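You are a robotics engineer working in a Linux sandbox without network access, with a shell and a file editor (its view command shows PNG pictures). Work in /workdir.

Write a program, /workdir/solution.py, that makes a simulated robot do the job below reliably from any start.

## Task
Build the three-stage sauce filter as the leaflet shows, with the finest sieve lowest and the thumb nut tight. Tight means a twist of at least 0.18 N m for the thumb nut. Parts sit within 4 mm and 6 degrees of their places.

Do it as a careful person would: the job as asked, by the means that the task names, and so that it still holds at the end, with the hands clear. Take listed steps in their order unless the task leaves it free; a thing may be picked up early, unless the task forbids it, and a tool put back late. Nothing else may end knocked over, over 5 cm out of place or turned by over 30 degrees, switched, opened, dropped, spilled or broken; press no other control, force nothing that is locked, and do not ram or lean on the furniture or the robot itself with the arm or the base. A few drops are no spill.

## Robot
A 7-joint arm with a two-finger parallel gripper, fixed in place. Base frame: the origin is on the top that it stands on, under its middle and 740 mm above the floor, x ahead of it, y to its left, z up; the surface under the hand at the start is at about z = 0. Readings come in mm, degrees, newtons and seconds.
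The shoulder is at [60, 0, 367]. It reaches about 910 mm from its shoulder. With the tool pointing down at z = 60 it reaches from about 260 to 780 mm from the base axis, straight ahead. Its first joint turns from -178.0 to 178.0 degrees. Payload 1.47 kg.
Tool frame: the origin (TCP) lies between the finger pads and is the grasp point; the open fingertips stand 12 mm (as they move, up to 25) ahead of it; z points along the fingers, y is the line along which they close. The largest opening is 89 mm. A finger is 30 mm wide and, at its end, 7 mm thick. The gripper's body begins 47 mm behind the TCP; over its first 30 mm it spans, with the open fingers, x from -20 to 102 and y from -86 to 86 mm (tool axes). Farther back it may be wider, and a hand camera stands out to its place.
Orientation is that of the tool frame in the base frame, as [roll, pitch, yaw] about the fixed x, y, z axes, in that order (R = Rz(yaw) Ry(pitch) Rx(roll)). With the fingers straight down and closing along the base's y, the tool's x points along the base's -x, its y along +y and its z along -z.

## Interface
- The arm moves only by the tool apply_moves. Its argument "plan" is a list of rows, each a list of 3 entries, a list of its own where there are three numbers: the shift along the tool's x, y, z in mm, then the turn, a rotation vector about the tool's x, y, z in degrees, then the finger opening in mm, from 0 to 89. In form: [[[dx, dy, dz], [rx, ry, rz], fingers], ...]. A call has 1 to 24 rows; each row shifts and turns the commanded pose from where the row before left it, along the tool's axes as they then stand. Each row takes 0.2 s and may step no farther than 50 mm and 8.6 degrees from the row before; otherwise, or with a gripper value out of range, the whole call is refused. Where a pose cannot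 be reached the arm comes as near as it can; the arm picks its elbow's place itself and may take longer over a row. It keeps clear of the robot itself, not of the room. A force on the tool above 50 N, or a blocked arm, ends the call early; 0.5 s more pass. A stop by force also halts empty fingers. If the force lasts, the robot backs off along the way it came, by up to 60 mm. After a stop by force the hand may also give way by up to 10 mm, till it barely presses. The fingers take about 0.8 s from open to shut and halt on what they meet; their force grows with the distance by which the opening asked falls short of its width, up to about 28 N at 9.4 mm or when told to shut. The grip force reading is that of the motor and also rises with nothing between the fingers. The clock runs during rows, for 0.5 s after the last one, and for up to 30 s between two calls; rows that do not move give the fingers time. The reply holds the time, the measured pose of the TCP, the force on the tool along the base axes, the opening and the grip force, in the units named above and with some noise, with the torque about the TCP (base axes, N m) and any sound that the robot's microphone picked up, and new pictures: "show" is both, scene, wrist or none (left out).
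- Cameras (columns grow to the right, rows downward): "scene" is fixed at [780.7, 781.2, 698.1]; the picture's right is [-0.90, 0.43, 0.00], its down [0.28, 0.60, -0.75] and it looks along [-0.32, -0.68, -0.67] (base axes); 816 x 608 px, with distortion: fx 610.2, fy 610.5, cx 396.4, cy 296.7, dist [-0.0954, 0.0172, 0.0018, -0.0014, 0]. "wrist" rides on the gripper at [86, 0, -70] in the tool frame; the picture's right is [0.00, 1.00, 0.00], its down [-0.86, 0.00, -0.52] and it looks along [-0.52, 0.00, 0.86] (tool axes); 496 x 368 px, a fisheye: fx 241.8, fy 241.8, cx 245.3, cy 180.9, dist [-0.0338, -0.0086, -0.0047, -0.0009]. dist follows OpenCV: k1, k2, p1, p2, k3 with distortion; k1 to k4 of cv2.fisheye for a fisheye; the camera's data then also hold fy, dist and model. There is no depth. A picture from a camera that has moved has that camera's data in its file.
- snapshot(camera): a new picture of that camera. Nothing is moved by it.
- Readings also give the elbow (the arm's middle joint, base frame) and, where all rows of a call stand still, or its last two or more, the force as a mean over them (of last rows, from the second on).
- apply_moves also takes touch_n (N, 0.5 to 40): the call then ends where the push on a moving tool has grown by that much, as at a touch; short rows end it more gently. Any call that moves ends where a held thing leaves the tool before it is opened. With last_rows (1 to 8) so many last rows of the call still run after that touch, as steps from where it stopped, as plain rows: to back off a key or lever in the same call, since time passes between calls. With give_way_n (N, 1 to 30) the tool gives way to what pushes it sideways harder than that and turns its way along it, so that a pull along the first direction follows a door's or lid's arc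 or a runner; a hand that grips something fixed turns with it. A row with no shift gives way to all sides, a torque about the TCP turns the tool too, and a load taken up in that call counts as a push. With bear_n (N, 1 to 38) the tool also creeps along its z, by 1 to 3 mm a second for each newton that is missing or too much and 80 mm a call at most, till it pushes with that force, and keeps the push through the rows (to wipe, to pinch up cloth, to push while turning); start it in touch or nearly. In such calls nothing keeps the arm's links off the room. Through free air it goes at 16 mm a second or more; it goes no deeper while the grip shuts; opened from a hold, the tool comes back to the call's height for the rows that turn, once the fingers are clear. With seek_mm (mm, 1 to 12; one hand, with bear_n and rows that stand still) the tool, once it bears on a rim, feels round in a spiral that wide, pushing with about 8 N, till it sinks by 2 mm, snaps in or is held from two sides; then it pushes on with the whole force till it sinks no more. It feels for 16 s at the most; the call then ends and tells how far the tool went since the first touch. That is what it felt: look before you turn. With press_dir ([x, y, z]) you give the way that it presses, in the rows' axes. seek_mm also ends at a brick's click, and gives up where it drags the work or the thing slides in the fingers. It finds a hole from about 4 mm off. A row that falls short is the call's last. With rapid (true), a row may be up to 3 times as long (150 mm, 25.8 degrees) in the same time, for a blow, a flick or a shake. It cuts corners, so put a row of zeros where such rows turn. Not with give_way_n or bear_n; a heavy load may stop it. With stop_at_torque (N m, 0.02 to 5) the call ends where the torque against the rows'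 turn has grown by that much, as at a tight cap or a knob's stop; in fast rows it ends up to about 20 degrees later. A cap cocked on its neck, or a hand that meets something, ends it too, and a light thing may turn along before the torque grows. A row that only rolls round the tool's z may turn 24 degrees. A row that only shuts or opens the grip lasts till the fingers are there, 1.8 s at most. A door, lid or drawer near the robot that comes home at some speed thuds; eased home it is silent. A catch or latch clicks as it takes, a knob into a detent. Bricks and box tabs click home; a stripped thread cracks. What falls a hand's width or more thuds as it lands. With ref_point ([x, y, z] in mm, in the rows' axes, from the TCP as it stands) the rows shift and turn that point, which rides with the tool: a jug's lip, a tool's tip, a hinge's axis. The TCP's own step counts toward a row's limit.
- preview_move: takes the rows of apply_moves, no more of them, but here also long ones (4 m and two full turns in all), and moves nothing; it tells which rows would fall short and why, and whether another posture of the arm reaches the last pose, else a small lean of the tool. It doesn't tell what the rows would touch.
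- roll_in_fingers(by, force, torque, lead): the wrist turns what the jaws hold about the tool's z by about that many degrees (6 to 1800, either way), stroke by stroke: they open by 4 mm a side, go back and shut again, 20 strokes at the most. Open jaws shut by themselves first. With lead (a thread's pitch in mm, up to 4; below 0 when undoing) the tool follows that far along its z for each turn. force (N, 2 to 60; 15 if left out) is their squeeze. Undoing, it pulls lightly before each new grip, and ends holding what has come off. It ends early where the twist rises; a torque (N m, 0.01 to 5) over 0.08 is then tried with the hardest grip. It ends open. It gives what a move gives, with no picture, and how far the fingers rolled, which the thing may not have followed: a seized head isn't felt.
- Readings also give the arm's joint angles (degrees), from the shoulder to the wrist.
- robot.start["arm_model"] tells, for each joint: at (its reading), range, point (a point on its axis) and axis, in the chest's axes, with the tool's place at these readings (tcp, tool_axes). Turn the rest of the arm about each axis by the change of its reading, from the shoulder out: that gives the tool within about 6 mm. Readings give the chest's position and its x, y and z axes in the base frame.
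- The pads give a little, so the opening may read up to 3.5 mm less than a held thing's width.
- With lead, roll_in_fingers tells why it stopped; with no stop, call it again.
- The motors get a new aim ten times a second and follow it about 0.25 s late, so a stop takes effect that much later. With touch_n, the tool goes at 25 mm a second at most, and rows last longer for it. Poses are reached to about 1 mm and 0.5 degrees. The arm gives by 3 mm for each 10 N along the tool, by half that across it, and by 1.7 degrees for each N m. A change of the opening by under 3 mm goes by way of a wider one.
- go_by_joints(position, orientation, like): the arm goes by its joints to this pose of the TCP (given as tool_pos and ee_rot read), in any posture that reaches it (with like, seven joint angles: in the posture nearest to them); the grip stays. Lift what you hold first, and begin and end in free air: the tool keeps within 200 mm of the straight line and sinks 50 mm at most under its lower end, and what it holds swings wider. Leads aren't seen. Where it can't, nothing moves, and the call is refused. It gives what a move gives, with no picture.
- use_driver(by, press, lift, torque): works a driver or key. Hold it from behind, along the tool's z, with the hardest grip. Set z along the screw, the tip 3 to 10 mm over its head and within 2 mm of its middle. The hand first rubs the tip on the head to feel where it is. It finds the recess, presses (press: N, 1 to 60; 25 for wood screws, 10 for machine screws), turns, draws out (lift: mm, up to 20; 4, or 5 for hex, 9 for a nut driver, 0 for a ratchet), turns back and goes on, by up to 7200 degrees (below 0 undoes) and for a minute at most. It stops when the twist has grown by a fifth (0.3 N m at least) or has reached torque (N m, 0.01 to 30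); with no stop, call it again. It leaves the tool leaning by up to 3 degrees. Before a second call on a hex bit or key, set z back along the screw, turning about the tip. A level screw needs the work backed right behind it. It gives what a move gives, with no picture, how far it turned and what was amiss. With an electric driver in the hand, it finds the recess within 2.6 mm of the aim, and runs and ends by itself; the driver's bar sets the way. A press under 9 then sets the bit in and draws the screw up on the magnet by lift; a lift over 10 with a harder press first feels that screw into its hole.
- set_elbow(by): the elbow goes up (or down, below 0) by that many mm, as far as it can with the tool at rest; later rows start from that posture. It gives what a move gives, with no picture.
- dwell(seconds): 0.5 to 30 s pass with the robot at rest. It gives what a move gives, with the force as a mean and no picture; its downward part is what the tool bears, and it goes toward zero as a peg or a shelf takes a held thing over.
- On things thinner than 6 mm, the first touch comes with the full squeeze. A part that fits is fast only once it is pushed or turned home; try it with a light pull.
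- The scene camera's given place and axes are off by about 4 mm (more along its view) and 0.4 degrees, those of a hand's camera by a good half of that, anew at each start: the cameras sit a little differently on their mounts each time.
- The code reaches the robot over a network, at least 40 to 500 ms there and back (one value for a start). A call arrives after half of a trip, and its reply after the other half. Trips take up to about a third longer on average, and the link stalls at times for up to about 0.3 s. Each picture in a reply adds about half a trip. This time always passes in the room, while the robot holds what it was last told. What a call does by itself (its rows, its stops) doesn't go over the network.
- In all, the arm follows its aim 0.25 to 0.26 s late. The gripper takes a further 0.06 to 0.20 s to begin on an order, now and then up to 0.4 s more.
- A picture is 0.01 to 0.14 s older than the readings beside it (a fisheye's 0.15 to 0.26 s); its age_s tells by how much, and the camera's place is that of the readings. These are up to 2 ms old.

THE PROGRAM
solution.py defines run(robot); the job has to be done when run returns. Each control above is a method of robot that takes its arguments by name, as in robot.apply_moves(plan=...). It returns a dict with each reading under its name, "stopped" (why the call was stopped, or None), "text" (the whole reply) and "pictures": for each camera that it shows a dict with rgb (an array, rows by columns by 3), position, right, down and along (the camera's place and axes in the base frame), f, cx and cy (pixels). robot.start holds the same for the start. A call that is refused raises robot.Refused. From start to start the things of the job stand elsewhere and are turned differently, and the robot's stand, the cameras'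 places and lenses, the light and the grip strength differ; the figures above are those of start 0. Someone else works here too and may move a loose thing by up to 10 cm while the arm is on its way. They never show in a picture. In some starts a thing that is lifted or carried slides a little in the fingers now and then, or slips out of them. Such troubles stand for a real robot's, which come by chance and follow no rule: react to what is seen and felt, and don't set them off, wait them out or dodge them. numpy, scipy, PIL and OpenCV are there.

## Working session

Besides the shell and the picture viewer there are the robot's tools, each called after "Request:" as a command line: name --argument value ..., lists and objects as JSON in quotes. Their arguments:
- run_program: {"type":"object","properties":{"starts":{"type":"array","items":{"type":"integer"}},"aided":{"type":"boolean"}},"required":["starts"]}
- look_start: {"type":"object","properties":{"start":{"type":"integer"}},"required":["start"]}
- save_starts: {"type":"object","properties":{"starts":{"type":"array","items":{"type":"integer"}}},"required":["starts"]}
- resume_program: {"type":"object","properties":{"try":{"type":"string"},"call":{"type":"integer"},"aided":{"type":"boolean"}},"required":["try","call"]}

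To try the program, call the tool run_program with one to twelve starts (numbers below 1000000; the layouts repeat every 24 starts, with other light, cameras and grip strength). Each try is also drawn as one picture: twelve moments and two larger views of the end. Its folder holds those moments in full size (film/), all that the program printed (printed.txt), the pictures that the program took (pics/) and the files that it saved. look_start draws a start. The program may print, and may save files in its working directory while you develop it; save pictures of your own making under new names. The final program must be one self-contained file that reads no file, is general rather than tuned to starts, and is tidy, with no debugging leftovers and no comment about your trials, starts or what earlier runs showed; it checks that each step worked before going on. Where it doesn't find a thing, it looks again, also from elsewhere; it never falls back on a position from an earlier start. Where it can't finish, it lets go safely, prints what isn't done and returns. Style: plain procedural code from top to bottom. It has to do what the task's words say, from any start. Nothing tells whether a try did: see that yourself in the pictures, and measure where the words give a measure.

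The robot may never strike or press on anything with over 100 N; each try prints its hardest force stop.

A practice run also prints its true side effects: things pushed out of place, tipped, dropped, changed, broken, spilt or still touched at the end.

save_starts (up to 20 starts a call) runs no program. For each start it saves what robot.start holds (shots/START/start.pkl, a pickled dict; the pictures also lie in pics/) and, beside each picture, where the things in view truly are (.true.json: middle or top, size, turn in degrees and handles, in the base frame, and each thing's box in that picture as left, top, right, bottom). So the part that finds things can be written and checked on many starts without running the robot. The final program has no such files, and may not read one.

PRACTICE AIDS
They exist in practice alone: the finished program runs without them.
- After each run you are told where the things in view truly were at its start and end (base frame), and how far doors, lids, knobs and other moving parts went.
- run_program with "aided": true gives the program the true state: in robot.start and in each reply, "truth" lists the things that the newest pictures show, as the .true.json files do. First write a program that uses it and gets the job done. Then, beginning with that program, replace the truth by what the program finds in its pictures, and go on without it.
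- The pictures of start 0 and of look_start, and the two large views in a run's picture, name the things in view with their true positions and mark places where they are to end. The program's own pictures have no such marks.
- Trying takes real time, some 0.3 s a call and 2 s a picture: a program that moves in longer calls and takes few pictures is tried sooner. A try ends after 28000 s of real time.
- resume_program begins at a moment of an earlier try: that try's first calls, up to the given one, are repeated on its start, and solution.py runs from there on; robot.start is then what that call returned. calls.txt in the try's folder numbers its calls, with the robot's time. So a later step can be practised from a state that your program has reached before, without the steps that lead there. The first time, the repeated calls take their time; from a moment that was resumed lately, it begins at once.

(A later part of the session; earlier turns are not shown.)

```bash
cd /workdir; cat src/d_view.py src/e_parts.py
```

```text
# ---------------------------------------------------------------- pictures

def project(view, points):
    """Pixel places of points in the base frame."""
    c = (points - view["T"][:3, 3]) @ view["T"][:3, :3]
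    k = view["dist"]
    if view["fisheye"]:
        r = np.hypot(c[..., 0], c[..., 1]) + 1e-9
        a = np.minimum(np.arctan2(r, c[..., 2]), 1.4)
        s = a * a
        xy = c[..., :2] * (a * (1 + s * (k[0] + s * (k[1] + s * (k[2] + s * k[3])))) / r)[..., None]
    else:
        depth = np.maximum(c[..., 2], 0.8 * np.hypot(c[..., 0], c[..., 1]) + 1e-9)
        x, y = c[..., 0] / depth, c[..., 1] / depth
        s = x * x + y * y
        g = 1 + s * (k[0] + s * (k[1] + s * k[4]))
        xy = np.stack([x * g + 2 * k[2] * x * y + k[3] * (s + 2 * x * x),
                       y * g + 2 * k[3] * x * y + k[2] * (s + 2 * y * y)], -1)
    return xy * view["f"] + view["centre"]


def sample(image, uv):
    """An image's values at pixel places; zero outside it."""
    flat = uv.reshape(-1, 2).astype(np.float32)
    padded = np.zeros((len(flat) // 1000 + 1, 1000, 2), np.float32)
    padded.reshape(-1, 2)[:len(flat)] = flat
    values = cv2.remap(image, padded, None, cv2.INTER_LINEAR)
    return values.reshape(-1, *image.shape[2:])[:len(flat)].reshape(*uv.shape[:-1], *image.shape[2:])


def blur(image, sigma):
    return cv2.GaussianBlur(image, (0, 0), sigma)


def base_view(picture):
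    axes = np.array([picture["right"], picture["down"], picture["along"]]).T
    view = {"rgb": picture["rgb"], "T": frame(Rotation.from_matrix(axes).as_matrix(), picture["position"]),
            "f": np.array([picture["f"], picture["fy"]]), "centre": np.array([picture["cx"], picture["cy"]]),
            "dist": picture["dist"], "fisheye": picture["model"] == "fisheye", "fields": {}}
    image = blur(picture["rgb"].astype(np.float32), 0.6)
    gx, gy = cv2.Scharr(image, -1, 1, 0) / 32, cv2.Scharr(image, -1, 0, 1) / 32
    view["tensor"] = np.stack([(gx * gx).mean(2), (gx * gy).mean(2), (gy * gy).mean(2)], -1)
    energy = view["tensor"][..., 0] + view["tensor"][..., 2]
    view["floor"] = (3 * np.median(energy) + (0.006 * (blur(image.mean(2), 3) + 30)) ** 2).astype(np.float32)
    view["free"] = np.ones(energy.shape, np.float32)
    return view


def field(view, sigma):
    """Which way the picture's edges run, as the cosine and sine of twice the angle, smoothed by about sigma pixels."""
    level = int(np.clip(np.round(2 * np.log2(sigma)), -1, 6))
    if level not in view["fields"]:
        xx, xy, yy = np.moveaxis(view["tensor"], -1, 0)
        ways = np.stack([xx - yy, 2 * xy], -1) * (view["free"] / (xx + yy + view["floor"]))[..., None]
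        view["fields"][level] = blur(ways, 2 ** (level / 2))
    return view["fields"][level]


def edges_in(view, form, T):
    """The shape's seen edge points: in the base frame, in pixels, their pixel normals and their length in pixels."""
    points, tangents = contour(form, carry(inverse(T), view["T"][:3, 3]))
    points = carry(T, points)
    uv = project(view, points)
    along = project(view, points + tangents @ T[:3, :3].T) - uv
    length = np.linalg.norm(along, axis=1) * form["step"]
    keep = sample(view["free"], uv) > 0.99
    for screen, place in view.get("screens", ()):
        local, eye = carry(inverse(place), points), carry(inverse(place), view["T"][:3, 3])
        rays = unit(eye - local)
        keep &= np.isinf(hits(screen, local + 0.5 * rays, rays))
    return points[keep], uv[keep], unit(along[keep])[:, ::-1] * [1, -1], length[keep]


def edge_peaks(view, uv, normals, reach):
    """Along each normal: where the picture has edges that run the right way, and how clear they are (0 to 1)."""
    steps = np.arange(-reach - 0.5, reach + 0.6, 0.5)
    places = uv[:, None] + steps[:, None] * normals[:, None]
    tensor = sample(view["tensor"], places)
    nx, ny = normals[:, :1], normals[:, 1:]
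    across = tensor[..., 0] * nx * nx + 2 * tensor[..., 1] * nx * ny + tensor[..., 2] * ny * ny
    energy = tensor[..., 0] + tensor[..., 2]
    clarity = np.clip((5 * across - 4 * energy) / (energy + sample(view["floor"], uv)[:, None]), 0, 1)
    g = np.sqrt(np.maximum(across, 0))
    left, mid, right = g[:, :-2], g[:, 1:-1], g[:, 2:]
    peak = (mid > left) & (mid >= right)
    offsets = steps[1:-1] + 0.25 * (left - right) / np.minimum(left - 2 * mid + right, -1e-6) * peak
    return offsets, clarity[:, 1:-1] * peak * (sample(view["free"], places[:, 1:-1]) > 0.99)


def pixel_slopes(view, points, normals, pivot):
    """How far edge points move along their pixel normals for a shift (mm) and a turn (degrees) about the pivot."""
    uv = project(view, points)
    shift = np.stack([((project(view, points + e) - uv) * normals).sum(1) for e in np.eye(3)], 1)
    return np.hstack([shift, np.radians(np.cross(points - pivot, shift))])


def moved(T, delta, pivot):
    R = turn(delta[3:], np.linalg.norm(delta[3:]))
    return frame(R @ T[:3, :3], R @ (T[:3, 3] - pivot) + pivot + delta[:3])


def matches(offsets, clarity, expected, width):
    """The likeliest edge for each point, and how much it is believed."""
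    belief = clarity * np.exp(-0.5 * ((offsets - expected[:, None]) / width) ** 2)
    total = belief.sum(1)
    return (belief * offsets).sum(1) / (total + 1e-9), total / (total + 0.25)


def fit(form, T, views, slack, widths=(2.5, 1.5, 1.0, 0.7)):
    """Moves a shape onto the pictures' edges. slack: how far it may be off, as 3 shifts and 3 turns (base axes)."""
    middle = form["points"].mean(0)
    prior = np.diag(1 / np.array(slack, float) ** 2)
    gone = np.zeros(6)
    for width in widths:
        pivot = carry(T, middle)
        rows = []
        for view in views:
            points, uv, normals, length = edges_in(view, form, T)
            if len(points):
                rows.append((pixel_slopes(view, points, normals, pivot), np.minimum(length, 3) / 6,
                             *edge_peaks(view, uv, normals, np.ceil(2.5 * width + 1))))
        if not rows:
            break
        slopes, weight, offsets, clarity = (np.concatenate(column) for column in zip(*rows))
        delta = np.zeros(6)
        for _ in range(4):
            target, belief = matches(offsets, clarity, slopes @ delta, width)
            w = slopes.T * (weight * belief / width ** 2)
            delta = np.linalg.solve(w @ slopes + prior, w @ target - prior @ gone)
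        gone += delta
        T = moved(T, delta, pivot)
    return T


def support(view, form, T):
    """The length in pixels of the shape's edges in a view, and how much of it the picture bears out."""
    _, uv, normals, length = edges_in(view, form, T)
    if not len(uv):
        return np.zeros(2)
    offsets, clarity = edge_peaks(view, uv, normals, 2)
    return np.array([length.sum(), length @ (clarity * np.exp(-0.5 * (offsets / 0.9) ** 2)).max(1)])


def calibrate(views, things, spread, widths=(2.5, 1.5, 1.0, 0.7)):
    """Finds the error of a camera's mount (a pose in its own axes) together with the poses of things.
    Each thing is [shape, pose, slack]; a pose of None stands for the hand."""
    mount = inverse(views[0]["told"]) @ views[0]["T"]
    slack = np.concatenate([spread] + [thing[2] for thing in things])
    prior = np.diag(1 / slack ** 2)
    gone = np.zeros(len(slack))
    gone[:6] = [*mount[:3, 3], *rotvec(mount[:3, :3])]
    for width in widths:
        rows = []
        for view in views:
            R, eye = view["T"][:3, :3], view["T"][:3, 3]
            for i, (form, T, _) in enumerate(things):
                seen, T = (view, T) if T is not None else (dict(view, free=view["lens"]), view["tool"])
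                points, uv, normals, length = edges_in(seen, form, T)
                if not len(points):
                    continue
                slopes = np.zeros((len(points), len(slack)))
                slopes[:, :6] = -(pixel_slopes(view, points, normals, eye).reshape(-1, 2, 3) @ R).reshape(-1, 6)
                slopes[:, 6 * i + 6:6 * i + 12] = pixel_slopes(view, points, normals, T[:3, 3])
                rows.append((slopes, np.minimum(length, 3) / 6,
                             *edge_peaks(seen, uv, normals, np.ceil(2.5 * width + 1))))
        slopes, weight, offsets, clarity = (np.concatenate(column) for column in zip(*rows))
        delta = np.zeros(len(slack))
        for _ in range(6):
            target, belief = matches(offsets, clarity, slopes @ delta, width)
            w = slopes.T * (weight * belief / width ** 2)
            delta = np.linalg.solve(w @ slopes + prior, w @ target - prior @ gone)
        gone += delta
        mount = mount @ moved(np.eye(4), delta[:6], np.zeros(3))
        for view in views:
            view["T"] = view["told"] @ mount
        for i, thing in enumerate(things):
            if thing[1] is not None:
                thing[1] = moved(thing[1], delta[6 * i + 6:6 * i + 12], thing[1][:3, 3])
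    return mount


# ---------------------------------------------------------------- the things of the job (origin: bottom middle)

def rectangle(x0, x1, y0, y1, z):
    return loop((x0, y0, z), (x1, y0, z), (x1, y1, z), (x0, y1, z))


def hoop(r, z, x=0.0, n=24):
    return np.array([r * heading(a) + [x, 0, z] for a in np.arange(n) * 360 / n])


SEAT = 83.0
POST = block(-5.7, 5.7, -5.7, 5.7, 13, 119)
BASE = block(-26, 128.7, -59.7, 59.7, 0, 13)
HUB = block(-12.8, 12.8, -12.8, 12.8, 0, 25.8)
SIEVE = shape([lathe([(22, 0), (25.3, 0), (25.3, 6.8), (28.7, 6.8), (28.5, 23.9), (26, 24.2), (26, 8.5), (0, 8.5), (0, 7),
                      (22, 7)], rings=[1, 3, 4, 5])])
BOARD = shape(blocks=[block(-95, 95, -140, 140, 0, 10)], lines=rectangle(-95, 95, -140, 140, 10), step=8)
FORM = {
    "stand": shape([lathe([(28.5, 13), (31.5, 13), (31.5, 17), (28.5, 17)], SEAT),
                    lathe([(0, 119), (3.8, 119), (3.8, 129), (0, 129)], rings=[2])], [BASE, POST],
                   rectangle(*BASE[:, 0], *BASE[:, 1], 13) + box_lines(POST)),
    "jar": shape([lathe([(0, 0), (26.3, 0), (26.7, 2), (26.7, 51), (22.9, 58), (22.9, 63), (22.7, 64), (0, 64)],
                        rings=[1, 6])], clear=True),
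    "sleeve": shape([lathe([(9.3, 0), (13.1, 0), (13.1, 82), (9.3, 82)])]),
    "arm": shape([lathe([(22.5, 0.4), (33.8, 0.4), (33.8, 7.8), (22.5, 7.8)], SEAT)], [HUB, block(12.8, 52, -8.8, 8.8, 0, 7.8)],
                 box_lines(HUB) + rectangle(-6.3, 6.3, -6.3, 6.3, 25.8)
                 + [((12.8, y, z), (50, y, z)) for y in (-8.8, 8.8) for z in (0, 7.8)]),
    "nut": shape([lathe([(0, 0), (11.2, 0), (11.2, 10), (15.6, 10), (15.6, 22.9), (0, 22.9)], rings=[1, 3, 4])], step=1.5),
    "funnel": shape([lathe([(4, 0), (6, 0), (6, 15), (20.5, 31.5), (20.5, 34), (28.8, 34), (28.8, 51.6), (26.2, 51.6),
                            (26.2, 37.5), (19.2, 36.8), (4, 15)], rings=[1, 5, 6, 7, 8, 9])]),
    "blue": SIEVE,
    "yellow": SIEVE,
    "red": SIEVE,
    "cup": shape([lathe([(22, 0), (25.1, 0), (25.1, 7.8), (29, 7.8), (29, 42.9), (26.1, 42.9), (26.1, 9), (22.2, 9)],
                        rings=[1, 3, 4, 5, 7])]),
    "plate": shape([lathe([(0, 0), (24.3, 0), (24.7, 2.4), (2.7, 2.4), (2.7, 17), (6.1, 17), (6.1, 30.4), (0, 30.4)],
                          rings=[1, 2, 5, 6])], step=2),
    "lid": shape([lathe([(0, 0), (25.3, 0), (25.3, 7.8), (29.7, 7.8), (29.9, 9.8), (8, 9.8), (9.6, 12.5), (9.7, 25.2),
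                         (8, 27), (0, 27)], rings=[1, 3, 4, 6, 7])], step=2),
    "holder": shape([lathe([(21, 0), (27.5, 0), (27.5, 36), (21, 36)], rings=[1, 2, 3])]),
    "leaflet": shape(lines=loop((0, -210, 2), (0, 210, 2), (152, 210, 265), (152, -210, 265)), step=10),
    "left board": BOARD,
    "right board": BOARD,
}

# Each thing's colour, and points that have this colour from whatever side they are seen.
SKIN = {
    "stand": ("green", np.vstack([hoop(45, 13, 60), hoop(18, 13, 60, 8)])),
    "jar": ("pale", hoop(15, 30)),
    "sleeve": ("black", np.vstack([hoop(9, z, n=6) for z in (8, 30, 52, 74)])),
    "arm": ("green", np.vstack([hoop(28, 4, SEAT, 12), hoop(9, 12, n=8), hoop(4, 4, 35, 4)])),
    "nut": ("black", hoop(11, 16)),
    "funnel": ("pale", hoop(27.5, 48)),
    "blue": ("blue", hoop(27.5, 21)),
    "yellow": ("yellow", hoop(27.5, 21)),
    "red": ("red", hoop(27.5, 21)),
    "cup": ("pale", hoop(27.5, 39)),
    "plate": ("black", hoop(3, 24)),
    "lid": ("black", hoop(6, 19)),
    "holder": ("brown", hoop(24, 28)),
    "leaflet": ("white", np.array([[152 * k, y, 265 * k] for k in (0.03, 0.4, 0.95) for y in range(-200, 201, 50)])),
    "left board": ("wood", hoop(80, 10)),
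    "right board": ("wood", hoop(80, 10)),
}

# What gives a thing away: level rings of a colour, or of edges, with their height and their inner and outer radius.
CLUE = {
    "stand": [("green", 13, -9, 55)],
    "jar": [("edge", 1, 24, 29), ("edge", 64, 20, 25)],
    "sleeve": [("black", 15, -9, 12)],
    "arm": [("green", 6, 23, 33), ("edge", 8, 31, 36), ("edge", 4, 20, 25)],
    "nut": [("black", 18, -9, 14)],
    "funnel": [("edge", 52, 25, 30)],
    "blue": [("blue", 20, 24, 30)],
    "yellow": [("yellow", 20, 24, 30)],
    "red": [("red", 20, 24, 30)],
    "cup": [("edge", 43, 25, 30)],
    "plate": [("edge", 2, 22, 28), ("black", 24, -9, 6)],
    "lid": [("edge", 10, 27, 33), ("black", 20, -9, 9)],
    "holder": [("brown", 30, 21, 28)],
}

# Ranges of log(red / green), log(blue / green) and brightness, all measured against the table top.
TINT = {
    "blue": [(-9, 0.1), (0.3, 9), (0, 9)],
    "yellow": [(0.12, 0.55), (-9, -0.4), (0.2, 9)],
    "red": [(0.55, 9), (-0.4, 9), (0, 9)],
    "brown": [(0.3, 0.8), (-0.8, -0.1), (0.1, 1.1)],
    "black": [(-0.08, 0.3), (-0.2, 0.3), (-1, 0.68)],
    "green": [(-9, 0.02), (-0.15, 0.25), (-1, 0.75)],
    "pale": [(-0.25, 0.32), (-0.3, 0.28), (0.45, 9)],
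    "wood": [(0.12, 0.35), (-0.35, -0.02), (0.5, 9)],
    "white": [(0.02, 0.25), (0.03, 0.3), (0.8, 9)],
}


def box_gap(box, points):
    x, y, z = (np.maximum(box[0, k] - points[..., k], points[..., k] - box[1, k]) for k in range(3))
    inside = np.minimum(np.maximum(np.maximum(x, y), z), 0)
    return np.sqrt(np.maximum(x, 0) ** 2 + np.maximum(y, 0) ** 2 + np.maximum(z, 0) ** 2) + inside


def drum_gap(radius, low, high, points):
    a, b = np.hypot(points[..., 0], points[..., 1]) - radius, abs(points[..., 2] - (low + high) / 2) - (high - low) / 2
    return np.hypot(np.maximum(a, 0), np.maximum(b, 0)) + np.minimum(np.maximum(a, b), 0)


def gap(name, T, points):
    """Distance of points from a thing, taken as solid; below zero inside it."""
    p = carry(inverse(T), points)
    if name == "leaflet":
        return np.maximum(box_gap(block(0, 193, -210, 210, -50, 265), p), p @ [-0.867, 0, 0.498])
    gaps = [box_gap(box, p) for box in FORM[name]["blocks"]]
    gaps += [drum_gap(*drum, p - solid["at"]) for solid in FORM[name]["lathes"] for drum in solid["drums"]]
    return np.min(gaps, 0)


PLINTH = block(-145, 145, -132, 212, 62, 102)


def robot_gap(points):
    """Distance of points from the robot's own plate and column."""
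    return np.minimum(box_gap(PLINTH, points), drum_gap(66, 0, 450, points - [60, 0, 0]))


def fingertip(opening):
    """How far the fingertips stand ahead of the TCP."""
    return np.sqrt(55 ** 2 - (opening / 2 - 9) ** 2) - 30.04


def pads(opening):
    h, t = opening / 2, fingertip(opening)
    return [block(-15, 15, h, h + 7, t - 39, t), block(-15, 15, -h - 7, -h, t - 39, t)]


def fingers(opening):
    h, t = opening / 2, fingertip(opening)
    boxes = [block(-9, 9, h + 7, h + 13, t - 39, t - 11), block(-14, 14, h, h + 17, t - 55, t - 38),
             block(-8, 8, h + 10, h + 30, t - 75, t - 46), block(-8, 8, h + 10, h + 52 - h / 4.5, t - 100, t - 60)]
    return pads(opening) + boxes + [np.sort(box * [1, -1, 1], 0) for box in boxes]


PALM = [block(-20, 20, -52, 52, -77, -47), block(-38, 38, -52, 52, -152, -77), block(-38, 38, -38, 38, -250, -152),
        block(-57, -33, -17, 17, -119, -82), block(70, 109, -19, 19, -102, -64), block(30, 85, -15, 15, -135, -85)]
FINGER_EDGES = shape(lines=[np.array(line) * [1, side, 1] for side in (-1, 1) for line in (
    [(15, 47, 10.4), (15, 50.5, 10.4)], [(12, 44.4, 10.2), (-12, 44.4, 10.2)], [(-15, 44.4, 7), (-15, 44.4, -22)],
    [(15, 51.7, 10), (15, 51.7, 2)], [(9, 57.4, -3), (9, 57.4, -16)])], step=1.5)
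```

```bash
cd /workdir; cat src/f_find.py
```

```text
# ---------------------------------------------------------------- finding things

ORDER = ["jar", "sleeve", "arm", "nut", "funnel", "blue", "yellow", "red", "cup", "plate", "lid"]
SEEN, SURE = 0.3, 0.66
cameras = {}
world = {}
PLINTH_EDGES = shape(lines=box_lines(PLINTH), step=20)["points"]


def pose_of(reply):
    return frame(Rotation.from_euler("xyz", reply["ee_rot"], degrees=True).as_matrix(), reply["tool_pos"])


def cover(view, points, margin):
    """Marks the part of a picture that some points enclose as hidden."""
    ahead = unit(points - view["T"][:3, 3]) @ view["T"][:3, 2] > 0.2
    if ahead.any():
        hull = cv2.convexHull(np.round(project(view, points[ahead])).astype(np.int32))
        cv2.fillConvexPoly(view["free"], hull, 0)
        cv2.polylines(view["free"], [hull], True, 0, 2 * margin)


def wrist_view(reply):
    view = base_view(reply["pictures"]["wrist"])
    tool = view["tool"] = pose_of(reply)
    camera = view["camera"] = cameras.setdefault("wrist", {"told": inverse(tool) @ view["T"], "mount": np.eye(4)})
    view["told"] = tool @ camera["told"]
    view["T"] = view["told"] @ camera["mount"]
    rows, columns = np.indices(view["free"].shape)
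    view["free"][np.hypot(columns - view["centre"][0], rows - view["centre"][1]) > 0.97 * view["f"][0]] = 0
    view["lens"] = view["free"].copy()
    for box in fingers(reply["opening"]) + PALM[:1]:
        cover(view, carry(tool, corners(box)), 3)
    cover(view, PLINTH_EDGES, 2)
    return view


def scene_view(reply):
    view = base_view(reply["pictures"]["scene"])
    camera = view["camera"] = cameras.setdefault("scene", {"mount": np.eye(4)})
    view["told"] = view["T"]
    view["T"] = view["told"] @ camera["mount"]
    for box in fingers(reply["opening"]) + PALM:
        cover(view, carry(pose_of(reply), corners(box)), 4)
    links = forward(reply["joint angles"])[1][0]
    for a, b in zip([arm["shoulder"] * [1, 1, 0.3], arm["shoulder"], *links], [arm["shoulder"], *links]):
        cover(view, np.vstack([end + hoop(55, z, n=8) for end in (a, b) for z in (-35, 35)]), 2)
    cover(view, PLINTH_EDGES, 2)
    return view


def spots(centre, radius, step):
    """A square grid of places round a centre."""
    x, y = (np.arange(-(r // step), r // step + 1) * step for r in np.broadcast_to(radius, 2))
    return np.stack(np.meshgrid(x, y, [0.0]), -1)[:, :, 0] + centre


def learn_table(views, centre):
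    """Notes the colour that the table top has for the camera of these views."""
    places = [project(view, spots(centre, 300, 10)) for view in views]
    colours = [sample(view["rgb"], uv)[sample(view["free"], uv) > 0.99] for view, uv in zip(views, places)]
    views[0]["camera"]["table"] = np.median(np.vstack(colours), 0)


def tinted(view, points, colour):
    """How well points show a colour (0 to 1), and whether they are in view."""
    uv = project(view, points)
    c = (sample(view["rgb"], uv) + 4.0) / (view["camera"]["table"] + 4)
    values = np.log(c[..., 0] / c[..., 1]), np.log(c[..., 2] / c[..., 1]), c.mean(-1)
    inside = [np.clip(np.minimum(v - low, high - v) / 0.08 + 0.5, 0, 1) for v, (low, high) in zip(values, TINT[colour])]
    seen = sample(view["free"], uv) > 0.99
    return np.prod(inside, 0) * seen, seen


def annulus(inner, outer, step):
    offsets = spots(np.zeros(3), outer + step, step)
    r = np.linalg.norm(offsets, axis=-1)
    weight = np.clip(np.minimum(r - inner, outer - r) / step + 0.5, 0, 1)
    return (weight / weight.sum()).astype(np.float32), offsets


def colour_map(views, grid, step, colour, inner, outer):
    """Where the views agree that a ring or disc of a colour lies, with none of it round about."""
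    shown, seen = np.moveaxis(np.array([tinted(view, grid, colour) for view in views], np.float32), 1, 0)
    agreed = ((np.sqrt(shown).sum(0) / (seen.sum(0) + 0.3)) ** 3).astype(np.float32)
    inside, outside = (cv2.filter2D(agreed, -1, annulus(a, b, step)[0])
                       for a, b in ((inner, outer), (outer + 20, outer + 30)))
    return inside - 0.7 * outside


def ring_map(views, grid, step, inner, outer):
    """Where the views show the edge of a level ring."""
    weight, offsets = annulus(inner, outer, step)
    doubled = 2 * np.arctan2(offsets[..., 1], offsets[..., 0])
    total, count = 0, 1.0
    for view in views:
        uv = project(view, grid)
        ways = sample(field(view, 0.5), uv)
        a = 0.5 * np.arctan2(ways[..., 1], ways[..., 0])
        dy, dx = (np.cos(a) * slope[..., 0] + np.sin(a) * slope[..., 1] for slope in np.gradient(uv, axis=(0, 1)))
        a, clarity = 2 * np.arctan2(dy, dx), np.hypot(ways[..., 0], ways[..., 1])
        for wave in (np.cos, np.sin):
            total += cv2.filter2D((wave(a) * clarity).astype(np.float32), -1, weight * wave(doubled))
        count += cv2.filter2D(sample(view["free"], uv), -1, weight)
    return total / count


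def clue_map(name, views, grid, step):
    """Where the views show what gives a thing away, on the table or on a board."""
    score = 0
    for kind, z, inner, outer in CLUE[name]:
        maps = [ring_map(views, grid + (floor + z) * UP, step, inner, outer) if kind == "edge" else
                0.5 * colour_map(views, grid + (floor + z) * UP, step, kind, inner, outer) for floor in (0, 10)]
        best = np.max(maps, 0).astype(np.float32)
        score = score + 0.4 * best + 0.6 * cv2.dilate(best, np.ones((7, 7)))
    return score


def busy_map(views, grid):
    """Where the views show edges that run in all directions, as any small thing has."""
    total, count = 0, 1.0
    for view in views:
        xx, xy, yy = np.moveaxis(view["tensor"], -1, 0)
        weight = view["free"] * (xx + yy) / (xx + yy + 3 * view["floor"]) ** 2
        every, straight, slanted = (blur(part * weight, 11) for part in (xx + yy, xx - yy, 2 * xy))
        uv = project(view, grid + 25 * UP)
        seen = sample(view["free"], uv)
        total += seen * np.sqrt(np.maximum(sample(every - np.hypot(straight, slanted), uv), 0))
        count += seen
    return total / count


def peaks(name, grid, score, others, most):
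    """The places that score highest and that no other thing takes up, the likeliest first."""
    points, score = grid[16:-16, 16:-16].reshape(-1, 3), score[16:-16, 16:-16].ravel()
    score[robot_gap(points + 82 * UP) < -12] = 0
    found, least = [], 0.02
    while len(found) < most and score.max() > least:
        place, best = points[score.argmax()], score.max()
        score[np.linalg.norm(points - place, axis=1) < 0.6 * CLUE[name][0][3] + 18] = 0
        column = place + np.outer([8, 20, 40] if name == "arm" else [20, 40], UP)
        if all(gap(other, T, column).min() > -3 for other, T in others.items()):
            found.append(place)
            least = max(least, 0.3 * best)
    return found


def middle(name):
    """The point of a thing that its clues point at."""
    return np.array({"stand": [50.0, 0, 12], "arm": [SEAT, 0, 4]}.get(name, SKIN[name][1].mean(0)))


def resting(name, R, pivot, place):
    """A thing's pose with its lowest point at the height of a place and a point of its own right over that."""
    return frame(R, place - R @ pivot * [1, 1, 0] - (FORM[name]["points"] @ R[2]).min() * UP)


def rests(name):
    """Groups of poses in which a thing may have come to rest, its middle over the origin."""
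    if name in ("stand", "arm"):
        groups = [[(turn(UP, a), 13 if name == "stand" else 6) for a in range(0, 360, 9)]]
    else:
        leans = {"nut": [(63, 0), (63, 10), (90, 0), (90, 10)], "sleeve": [(90, 3), (76, 0)],
                 "holder": []}.get(name, [(10, 0), (21, 0)])
        groups = [[(np.eye(3), 0), (np.eye(3), 10)],
                  [(turn(heading(a), tilt), z) for tilt, z in leans
                   for a in range(0, 360, {"nut": 30, "sleeve": 15}.get(name, 45))]]
    return [[resting(name, R, middle(name), z * UP) for R, z in group] for group in groups if group]


def sweep(name, T, views, radius, step):
    """Slides a pose over the table; gives the best score and where it was."""
    offsets = spots(np.zeros(3), radius, step).reshape(-1, 1, 3)
    colour, skin = SKIN[name]
    edge, shade, count = np.zeros(len(offsets)), 0, 1e-6
    for view in views:
        points, _, normals, length = edges_in(view, FORM[name], T)
        if len(points) < 20:
            continue
        pick = slice(None, None, len(points) // 70 + 1)
        nx, ny = normals[pick].T
        scale = view["f"][0] / np.linalg.norm(T[:3, 3] - view["T"][:3, 3])
        ways = sample(field(view, 0.6 * step * scale), project(view, points[pick] + offsets))
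        edge += (ways[..., 0] * (nx * nx - ny * ny) + ways[..., 1] * 2 * nx * ny) @ length[pick] / length[pick].sum()
        shade += tinted(view, carry(T, skin[::2]) + offsets, colour)[0].mean(1)
        count += 1
    score = edge / (count + 0.5) * (0.3 + shade / count)
    return score.max(), shifted(T, offsets[score.argmax(), 0])


def quality(name, T, views):
    """How well the views bear a pose out: the share of its edges that show, less where its colour is missing."""
    length, shown = np.sum([support(view, FORM[name], T) for view in views], 0)
    colour, skin = SKIN[name]
    shade, seen = np.sum([tinted(view, carry(T, skin), colour) for view in views], (0, 2))
    return shown / (length + 40) * min(1, 0.3 + shade / (seen + 1e-6))


def settle(name, T, views, widths=(2.5, 1.5, 1.0, 0.7)):
    """Fits a pose to the views."""
    if name not in ORDER:
        return fit(FORM[name], T, views, [8, 8, 0.01, 0.01, 0.01, 5], widths)
    return fit(FORM[name], T, views, [5, 5, 4, 3, 3, 10] if name == "nut" else [5, 5, 4, 8, 8, 8], widths)


def without(view, things):
    """A view in which some things are covered."""
    view = dict(view, free=view["free"].copy(), fields={})
    for name, T in things.items():
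        if name == "stand":
            cover(view, carry(T, corners(POST)), 1)
            for seat in np.round(project(view, carry(T, hoop(30, 14, SEAT, 48)))).astype(np.int32)[None]:
                cv2.polylines(view["free"], [seat], True, 0, 4)
        elif "board" not in name:
            cover(view, carry(T, FORM[name]["points"]), 1)
    return view


def best_near(name, views, place, reach, others):
    """The best pose for a thing round about a place, with its quality."""
    best = (0.0, None)
    for group in rests(name):
        tries = [sweep(name, shifted(T, place), views, reach, 4 if reach > 20 else 3) for T in group]
        for _, T in sorted(tries, key=lambda one: -one[0])[:1 if len(group) < 3 else 3]:
            T = settle(name, T, views, (3.5, 2.5, 1.5, 1.0, 0.7))
            apart = all(gap(other, pose, carry(T, SKIN[name][1])).min() > -4 for other, pose in others.items())
            if apart and -8 < carry(T, FORM[name]["points"])[:, 2].min() < 25:
                best = max(best, (quality(name, T, views), T), key=lambda one: one[0])
        if best[0] > SURE:
            break
    return best


def search(name, views, area):
    """The best pose for a thing, with its quality. The area is a pose on the table with a half length and width."""
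    others = {other: T for other, T in world.items() if other != name and {name, other} != {"funnel", "holder"}}
    views = [without(view, others) for view in views]
    grid = carry(area[0], spots(np.zeros(3), np.add(area[1], 40), 2.5))
    best, reach = (0.0, None), 32 if name in ("sleeve", "stand") else 12
    for place in peaks(name, grid, clue_map(name, views, grid, 2.5), others, 6 if name == "jar" else 4):
        if best[0] < SURE:
            best = max(best, best_near(name, views, place, reach, others), key=lambda one: one[0])
    if best[0] < 0.42 and name in ORDER:
        for place in peaks(name, grid, busy_map(views, grid), others, 4):
            best = max(best, best_near(name, views, place, max(reach, 24), others), key=lambda one: one[0])
    return best


def search_flat(name, views, guesses, radius):
    """The best pose for a large thing that stands level, near one of some guesses and turned little from it."""
    tries = [sweep(name, guess @ frame(turn(UP, a)), views, radius, 12) for guess in guesses for a in range(-20, 21, 5)]
    poses = [settle(name, T, views, (6, 4, 2.5, 1.5, 1.0)) for _, T in sorted(tries, key=lambda one: -one[0])[:3]]
    return max(((quality(name, T, views), T) for T in poses), key=lambda one: one[0])


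def screened(name, T, views):
    """The views, told which things may stand between their camera and a thing."""
    centre, told = carry(T, middle(name)), []
    for view in views:
        sight = np.linspace(centre, view["T"][:3, 3], 60)
        told.append(dict(view, screens=[(FORM[other], pose) for other, pose in world.items()
                                        if other not in (name, "jar", "leaflet") and "board" not in other
                                        and gap(other, pose, sight).min() < (40 if name in ORDER[3:] else 120)]))
    return told


def flat_on(name, T, floor, eye):
    """A pose made level and slid along the line of sight till it stands at a height."""
    centre = carry(T, middle(name))
    T = moved(T, np.r_[0, 0, 0, rotvec(swing(T[:3, 2], UP * np.sign(T[2, 2])))], centre)
    sight = centre - eye
    return shifted(T, sight * (floor - carry(T, FORM[name]["points"])[:, 2].min()) / sight[2])


def refit(name, T, views):
    """Fits a loose thing's pose closely, with its quality. It stands flat unless the views speak against that."""
    views = screened(name, T, views)
    free = settle(name, T, views, (4, 2.5, 1.5, 1.0, 0.7))
    poses = [(0.0, free)]
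    if name in ORDER and abs(free[2, 2]) > 0.75:
        on_stand = box_gap(BASE, carry(inverse(world["stand"]), free[:3, 3]) * [1, 1, 0]) < 1
        for floor in (13,) if on_stand else (0, 10, 12) if name == "funnel" else (0, 10):
            flat = flat_on(name, free, floor, views[0]["T"][:3, 3])
            flat = fit(FORM[name], flat, views, [4, 4, 0.01, 0.01, 0.01, 5], (2.5, 1.5, 1.0, 0.7))
            poses.append((0.15 if name == "nut" else 0.05, flat))
    _, q, T = max(((bonus + q, q, T) for bonus, T in poses for q in [quality(name, T, views)]), key=lambda one: one[0])
    return q, T


def shown(name, T, views):
    """The greatest share of a thing's outline that lies in one of the views."""
    whole = [len(contour(FORM[name], carry(inverse(T), view["T"][:3, 3]))[0]) for view in views]
    return max(len(edges_in(view, FORM[name], T)[0]) / n for view, n in zip(screened(name, T, views), whole))
```

```bash
cd /workdir; cat src/g_plan.py src/h_move.py
```

```text
# ---------------------------------------------------------------- planning

# Each part's mate, where it ends along the mate's x axis, its height in the end, and how far it goes in.
JOINT = {
    "jar": ("stand", SEAT, 13, 4), "sleeve": ("stand", 0, 13, 116), "arm": ("stand", 0, 95, 34), "nut": ("arm", 0, 121, 8),
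    "funnel": ("arm", SEAT, 69, 34), "blue": ("funnel", 0, 114, 7), "yellow": ("blue", 0, 132, 7),
    "red": ("yellow", 0, 150, 7), "cup": ("red", 0, 167.6, 7), "plate": ("cup", 0, 175.5, 35), "lid": ("cup", 0, 203.3, 7),
}

# Each part's width in the fingers, the height of the fingertips on it, how much higher they go when the hand leans,
# and how far the hand may lean as it fits the part.
GRIP = {
    "jar": (54, 20, 4, 60), "sleeve": (26.4, 52, 0, 60), "arm": (26, 9.5, 8, 40), "nut": (33, 6, 12, 0),
    "funnel": (58, 37, 12, 40), "blue": (58, 9.5, 8, 40), "yellow": (58, 9.5, 8, 40), "red": (58, 9.5, 8, 40),
    "cup": (58, 16, 4, 60), "plate": (13, 13, 0, 10), "lid": (20, 12.5, 14, 30),
}
HOVER = 90.0


def skin_points(boxes, step):
    """Points all over some boxes."""
    points = []
    for box in boxes:
        axes = [np.linspace(low, high, int(np.ceil((high - low) / step)) + 1) for low, high in box.T]
        grid = np.stack(np.meshgrid(*axes), -1).reshape(-1, 3)
        points.append(grid[box_gap(box, grid) > -0.01])
    return np.vstack(points)


PALM_POINTS = skin_points(PALM, 20)
SIZE = {name: np.linalg.norm(form["points"], axis=1).max() for name, form in FORM.items()}


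@lru_cache(64)
def hand_points(opening):
    return np.vstack([skin_points(pads(opening), 7.5), skin_points(fingers(opening)[2:], 14), PALM_POINTS])


def room(points, skip=()):
    """The least distance of points from the table, the robot's base and all things but some; 40 at the most."""
    points = points.reshape(-1, 3)
    low, high = points.min(0), points.max(0)
    least = min(40, low[2] + 1)
    if np.linalg.norm(np.clip([0, 40], low[:2], high[:2]) - [0, 40]) < 270:
        least = min(least, robot_gap(points).min() - 3)
    for name, T in world.items():
        reach = SIZE[name] + least + 5
        if least > 0 and name not in skip and np.linalg.norm(np.clip(T[:3, 3], low, high) - T[:3, 3]) < reach:
            offsets = points - T[:3, 3]
            near = points[np.einsum("ij,ij->i", offsets, offsets) < reach ** 2]
            least = min(least, gap(name, T, near).min(initial=least))
    return least


def link_room(joints):
    """The least distance of the arm's links from the table and the things on it."""
    links = forward(joints)[1].reshape(-1, 3)
    return min([links[:, 2].min()] + [gap(name, T, links).min() for name, T in world.items()]) - 52


def posture(T, near, weight=1 / 150):
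    """The best joint angles for a pose and their cost; None and infinity if it is out of reach."""
    q = postures(T)
    if not len(q):
        return None, np.inf
    cost = strain(q) + (((q - near) * weight) ** 2).sum(1)
    return q[cost.argmin()], cost.min()


def landing(T, rise, near):
    """Joint angles from which the tool comes down to a pose by a rise, and their cost."""
    low, cost = posture(T, near, 1 / 200)
    if low is None:
        return None, np.inf
    high, more = posture(shifted(T, rise), low, 1 / 60)
    return high, (cost + more) / 2


def hold(name, azimuth, lean, higher, deeper):
    """The tool's pose in a part's axes for one way of holding it. A leaning hand may reach past the part's axis."""
    width, height, extra, _ = GRIP[name]
    R = turn(UP, azimuth) @ np.diag([1.0, -1, -1]) @ turn([0, 1, 0], lean)
    tip = (height + higher + extra * abs(np.sin(np.radians(lean)))) * UP + deeper * R[:, 2] * [1, 1, 0]
    return frame(R, tip - fingertip(width) * R[:, 2])


def way_in(T):
    """The direction, nearest to straight up, in which the open fingers pass a part."""
    return unit(UP - T[2, 1] * T[:3, 1])


def cramped(distance, least):
    return np.inf if distance < least else 6 / (distance - least + 1) - 6 / (41 - least)


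def gape(name):
    """The opening with which the fingers leave a part."""
    return GRIP[name][0] + (6 if name == "plate" else 10)


def approach(name, T):
    """What it costs to bring the open fingers down to a tool pose, and how far to open them for it."""
    width, best = GRIP[name][0], (np.inf, None)
    for opening, least, cost in ((width + 20, 2.5, 0), (width + 8, 0.5, 5)):
        if cost < best[0]:
            way = [carry(shifted(T, rise * way_in(T)), hand_points(opening)) for rise in (0, 25, 55, HOVER)]
            clear = room(np.vstack(way + [carry(T, hand_points(width))]), [name])
            best = min(best, (cost + cramped(clear, least), opening), key=lambda one: one[0])
    return best


def place_cost(name, T, rise, near):
    """What it costs to bring a held part down to a tool pose; also gives the joint angles to start from."""
    joints, cost = landing(T, rise * UP, near)
    if joints is None or link_room(joints) < 15:
        return np.inf, None
    points = hand_points(gape(name))
    way = [carry(shifted(T, z * UP), points) for z in np.linspace(0, max(rise, 60), 4)]
    return cost + cramped(room(np.vstack(way), [name, "cup"] if name == "plate" else [name]), 1.5), joints


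def centre(name):
    points = FORM[name]["points"]
    return (points.min(0) + points.max(0)) / 2 * [name == "arm", 0, 1]


def best_place(name, grip, goal, rise, near):
    """The best way to turn a held part about its upright axis at a goal: cost, the part's pose, joint angles."""
    turns = [0] if name == "arm" and rise > 40 else range(0, 360, 15)
    poses = [moved(goal, np.r_[0, 0, 0, 0, 0, a], carry(goal, centre(name))) for a in turns]
    best = (np.inf, None, None)
    for least, T in sorted(((landing(T @ grip, rise * UP, near)[1], T) for T in poses), key=lambda one: one[0]):
        if least >= best[0]:
            break
        cost, joints = place_cost(name, T @ grip, rise, near)
        best = min(best, (cost, T, joints), key=lambda one: one[0])
    return best


def upright(name, T):
    """A round part's pose, turned so that its y axis is level."""
    if name == "arm" or T[2, 2] > 0.9999:
        return T
    y = unit(np.cross(UP, T[:3, 2]))
    return frame(np.array([np.cross(y, T[:3, 2]), y, T[:3, 2]]).T, T[:3, 3])


def best_pick(name, goal, rise, most_lean, near, banned):
    """The best way to take a part so that it can be put at a goal, if there is one.
    Gives the cost, the part's pose, the tool's pose in the part's axes and the joint angles above it."""
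    poses = [upright(name, world[name])]
    if name == "sleeve":
        poses.append(poses[0] @ frame(turn([0, 1, 0], 180), [0, 0, 82]))
    options = []
    for T in poses:
        for azimuth in range(0, 360, 90 if name == "arm" else 15):
            for lean in range(-most_lean, most_lean + 1, 10):
                tool = T @ hold(name, azimuth, lean, 0, 0)
                if tool[2, 2] < -0.35 and not any(np.abs(tool - old)[:3, :3].max() < 0.15 for old in banned):
                    joints, cost = landing(tool, HOVER * way_in(tool), near)
                    shallow = 2 * np.sin(np.radians(lean)) ** 2
                    options += [(cost + (lean / 25) ** 2 + more, T, (azimuth, lean, higher, deeper), joints)
                                for higher, deeper, more in ((0, 8, 0), (0, 0, shallow), (3, 0, shallow + 1))
                                if lean or not deeper]
    best, places = (np.inf, None, None, None), {}
    for cost, T, way, joints in sorted(options, key=lambda one: one[0]):
        if cost + min(places.values(), default=0) * 0.5 >= best[0] or cost > 25:
            break
        grip = hold(name, *way)
        cost += approach(name, T @ grip)[0] + cramped(link_room(joints), 12)
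        if cost < best[0]:
            key = way if name == "arm" else way[1:]
            if key not in places:
                places[key] = 0 if goal is None else best_place(name, grip, goal, rise, near)[0]
            best = min(best, (cost + places[key], T, grip, joints), key=lambda one: one[0])
    return best


def seat(name):
    """Where a part belongs, going by its mate's pose."""
    mate, offset, height, depth = JOINT[name]
    mouth = carry(world[mate], [offset, 0, height + depth - world[mate][2, 3]])
    return frame(turn(UP, bearing(world["stand"][:3, 0])), [mouth[0], mouth[1], height])


def free_spot(name, R=np.eye(3)):
    """A pose on the table or a board, in easy reach and clear of everything, where a part can rest for a while."""
    size = np.linalg.norm(((FORM[name]["points"] - centre(name)) @ R.T)[:, :2], axis=1).max()
    places = carry(world["stand"], spots(np.array([50.0, 0, 0]), (190, 380), 15)).reshape(-1, 3)
    edge = np.min([np.full(len(places), 99.0)] + [box_gap(block(-95, 95, -140, 140, -999, 999), carry(inverse(T), places))
                                                  for other, T in world.items() if "board" in other], 0)
    places[:, 2] = np.where(edge < 0, 10, 0)
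    clear = np.min([gap(other, T, places + z * UP) for other, T in world.items() for z in (10, 40, 110)
                    if other != name and "board" not in other], 0) - size
    from_stack = np.linalg.norm(places - carry(world["stand"], [50, 0, 0]), axis=1)
    reach = np.linalg.norm(places - arm["shoulder"] * [1, 1, 0], axis=1)
    score = np.minimum(clear, 70) + np.minimum(clear - 12, 0) * 10 + np.minimum(from_stack, 190) / 3 - abs(reach - 450) / 4
    score -= 100 * ((edge > -size - 5) & (edge < size + 25))
    return resting(name, R, centre(name), places[score.argmax()])


def choose_pick(name, to_fit, near, banned):
    """The best way to take a part, and whether it can be fitted as it is then held.
    If not, it is to be stood up somewhere else first, or at the least laid down there."""
    best, direct = (np.inf, None, None, None), False
    if to_fit:
        best, direct = best_pick(name, seat(name), JOINT[name][3] + 25, GRIP[name][3], near, banned), True
    for goal, most_lean, detour in ((free_spot(name), 60, 8), (None, 100, 20)):
        if best[0] > detour + 3:
            cost, *plan = best_pick(name, goal, 40, most_lean, near, banned)
            if cost + detour < best[0]:
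                best, direct = (cost + detour, *plan), False
    return best, direct


def awkward_parts(near):
    """The parts that lie on the stand, or that will be hard to get at once the filter grows beside them."""
    now, names = dict(world), []
    for name in ORDER:
        if name in now:
            on_stand = gap("stand", now["stand"], carry(now[name], FORM[name]["points"])).min() < 8
            names += [name] if on_stand or choose_pick(name, True, near, [])[0][0] > 20 else []
        world[name] = seat(name)
    world.clear()
    world.update(now)
    return names


def path_room(stops, points, skip):
    """The least clearance on a way that goes straight in the joints from stop to stop, and how far it sags."""
    least = np.inf
    for a, b in zip(stops, stops[1:]):
        q = np.linspace(a, b, int(np.abs(b - a).max() / 6) + 3)
        poses = forward(q)[0]
        tcp = poses[:, :3, 3]
        stray = np.linalg.norm(tcp - np.linspace(tcp[0], tcp[-1], len(q)), axis=1).max()
        if tcp[:, 2].min() < min(tcp[0, 2], tcp[-1, 2]) - 40 or stray > 170:
            return -np.inf
        least = min(least, link_room(q), room(np.array([carry(T, points) for T in poses[1:-1]]), skip))
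    return least


def route(start, end, points, skip):
    """Joint angles to pass through on the way to a posture; the shoulder lifts the hand over what is in between."""
    wanted = min(30, *(room(carry(T, points), skip) - 3 for T in forward([start, end])[0]))
    lifts = [np.array([0, -a, 0, 0, 0, 0, 0.0]) for a in (8, 16, 26, 38)]
    mid = (start + end) / 2
    ways = [[]] + [via for lift in lifts for via in ([mid + lift], [end + lift], [start + lift])]
    ways += [via for lift in lifts for via in ([start + lift, end + lift], [start + lift, mid + lift, end + lift])]
    best = (-np.inf, [mid + lifts[2]])
    for via in ways:
        best = max(best, (path_room([start, *via, end], points, skip), via), key=lambda one: one[0])
        if best[0] >= wanted:
            break
    return best[1] + [end]


# ---------------------------------------------------------------- moving

hand = {"opening": 89.0, "part": None}


class Slipped(Exception):
    """The part has left the fingers."""


def take_note(reply, aim):
    """Keeps the newest readings and the commanded pose; tells whether a move got to its end."""
    arrived = not reply["stopped"] and not any("out of reach" in key for key in reply)
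    hand["reply"], hand["aim"] = reply, aim if arrived else pose_of(reply)
    name = hand["part"]
    if name:
        world[name] = pose_of(reply) @ inverse(hand["grip"])
        if "left the tool" in (reply["stopped"] or "") or reply["opening"] < GRIP[name][0] - 7:
            hand["part"] = None
            raise Slipped
    return arrived


def tool():
    return pose_of(hand["reply"])


def joints_now():
    return np.array(hand["reply"]["joint angles"], float)


def follow(robot, poses, **options):
    """Sends the tool through a row of poses."""
    for k in range(0, len(poses), 24):
        way = [hand["aim"]] + poses[k:k + 24]
        steps = [inverse(a) @ b for a, b in zip(way, way[1:])]
        rows = [[step[:3, 3].round(3).tolist(), rotvec(step[:3, :3]).round(3).tolist(), hand["opening"]] for step in steps]
        if not take_note(robot.apply_moves(plan=rows, **options), way[-1]):
            return False
    return True


def line(start, goal, step):
    """Poses along the straight way from one pose to another."""
    shift, spin = goal[:3, 3] - start[:3, 3], rotvec(start[:3, :3].T @ goal[:3, :3])
    n = int(np.ceil(max(np.linalg.norm(shift) / step, np.linalg.norm(spin) / 6, 1)))
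    return [frame(start[:3, :3] @ turn(spin, np.linalg.norm(spin) * k / n), start[:3, 3] + shift * k / n)
            for k in range(1, n + 1)]


def slide(robot, goal, step=30, **options):
    return follow(robot, line(hand["aim"], goal, step), **options)


def set_fingers(robot, opening):
    hand["opening"] = float(opening)
    follow(robot, [hand["aim"]])


def look(robot, goal=None, show="wrist"):
    """Goes straight to a pose if one is given, comes to rest and gives the cameras' views."""
    poses = [hand["aim"]] if goal is None else line(hand["aim"], goal, 30) + [goal] * 2
    if not follow(robot, poses, show=show):
        follow(robot, [hand["aim"]], show=show)
    return [wrist_view(hand["reply"])] + ([scene_view(hand["reply"])] if show == "both" else [])


def travel(robot, joints):
    """Takes the arm to a posture, over whatever is in between."""
    points, name = hand_points(hand["reply"]["opening"]), hand["part"]
    if name:
        points = np.vstack([points, carry(inverse(hand["grip"]), FORM[name]["points"][::4])])
    for q in route(joints_now(), joints, points, [name]):
        T = forward(q)[0][0]
        angles = Rotation.from_matrix(T[:3, :3]).as_euler("xyz", degrees=True)
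        try:
            arrived = take_note(robot.go_by_joints(position=T[:3, 3].tolist(), orientation=angles.tolist(),
                                                   like=q.tolist()), T)
        except robot.Refused:
            way = forward(np.linspace(joints_now(), q, int(np.abs(q - joints_now()).max() / 3) + 2))[0]
            arrived = follow(robot, [pose for a, b in zip([hand["aim"], *way[1:]], way[1:]) for pose in line(a, b, 40)])
        if not arrived:
            return False
    return True


def rise_to(robot, height):
    """Lifts the tool straight up to a height."""
    return hand["aim"][2, 3] >= height or slide(robot, shifted(hand["aim"], (height - hand["aim"][2, 3]) * UP))


def press(robot, force, poses, **options):
    """Goes through a row of poses while pushing straight down with a force."""
    follow(robot, poses, bear_n=force, press_dir=(-hand["aim"][2, :3]).tolist(), **options)
    hand["aim"] = tool()
```

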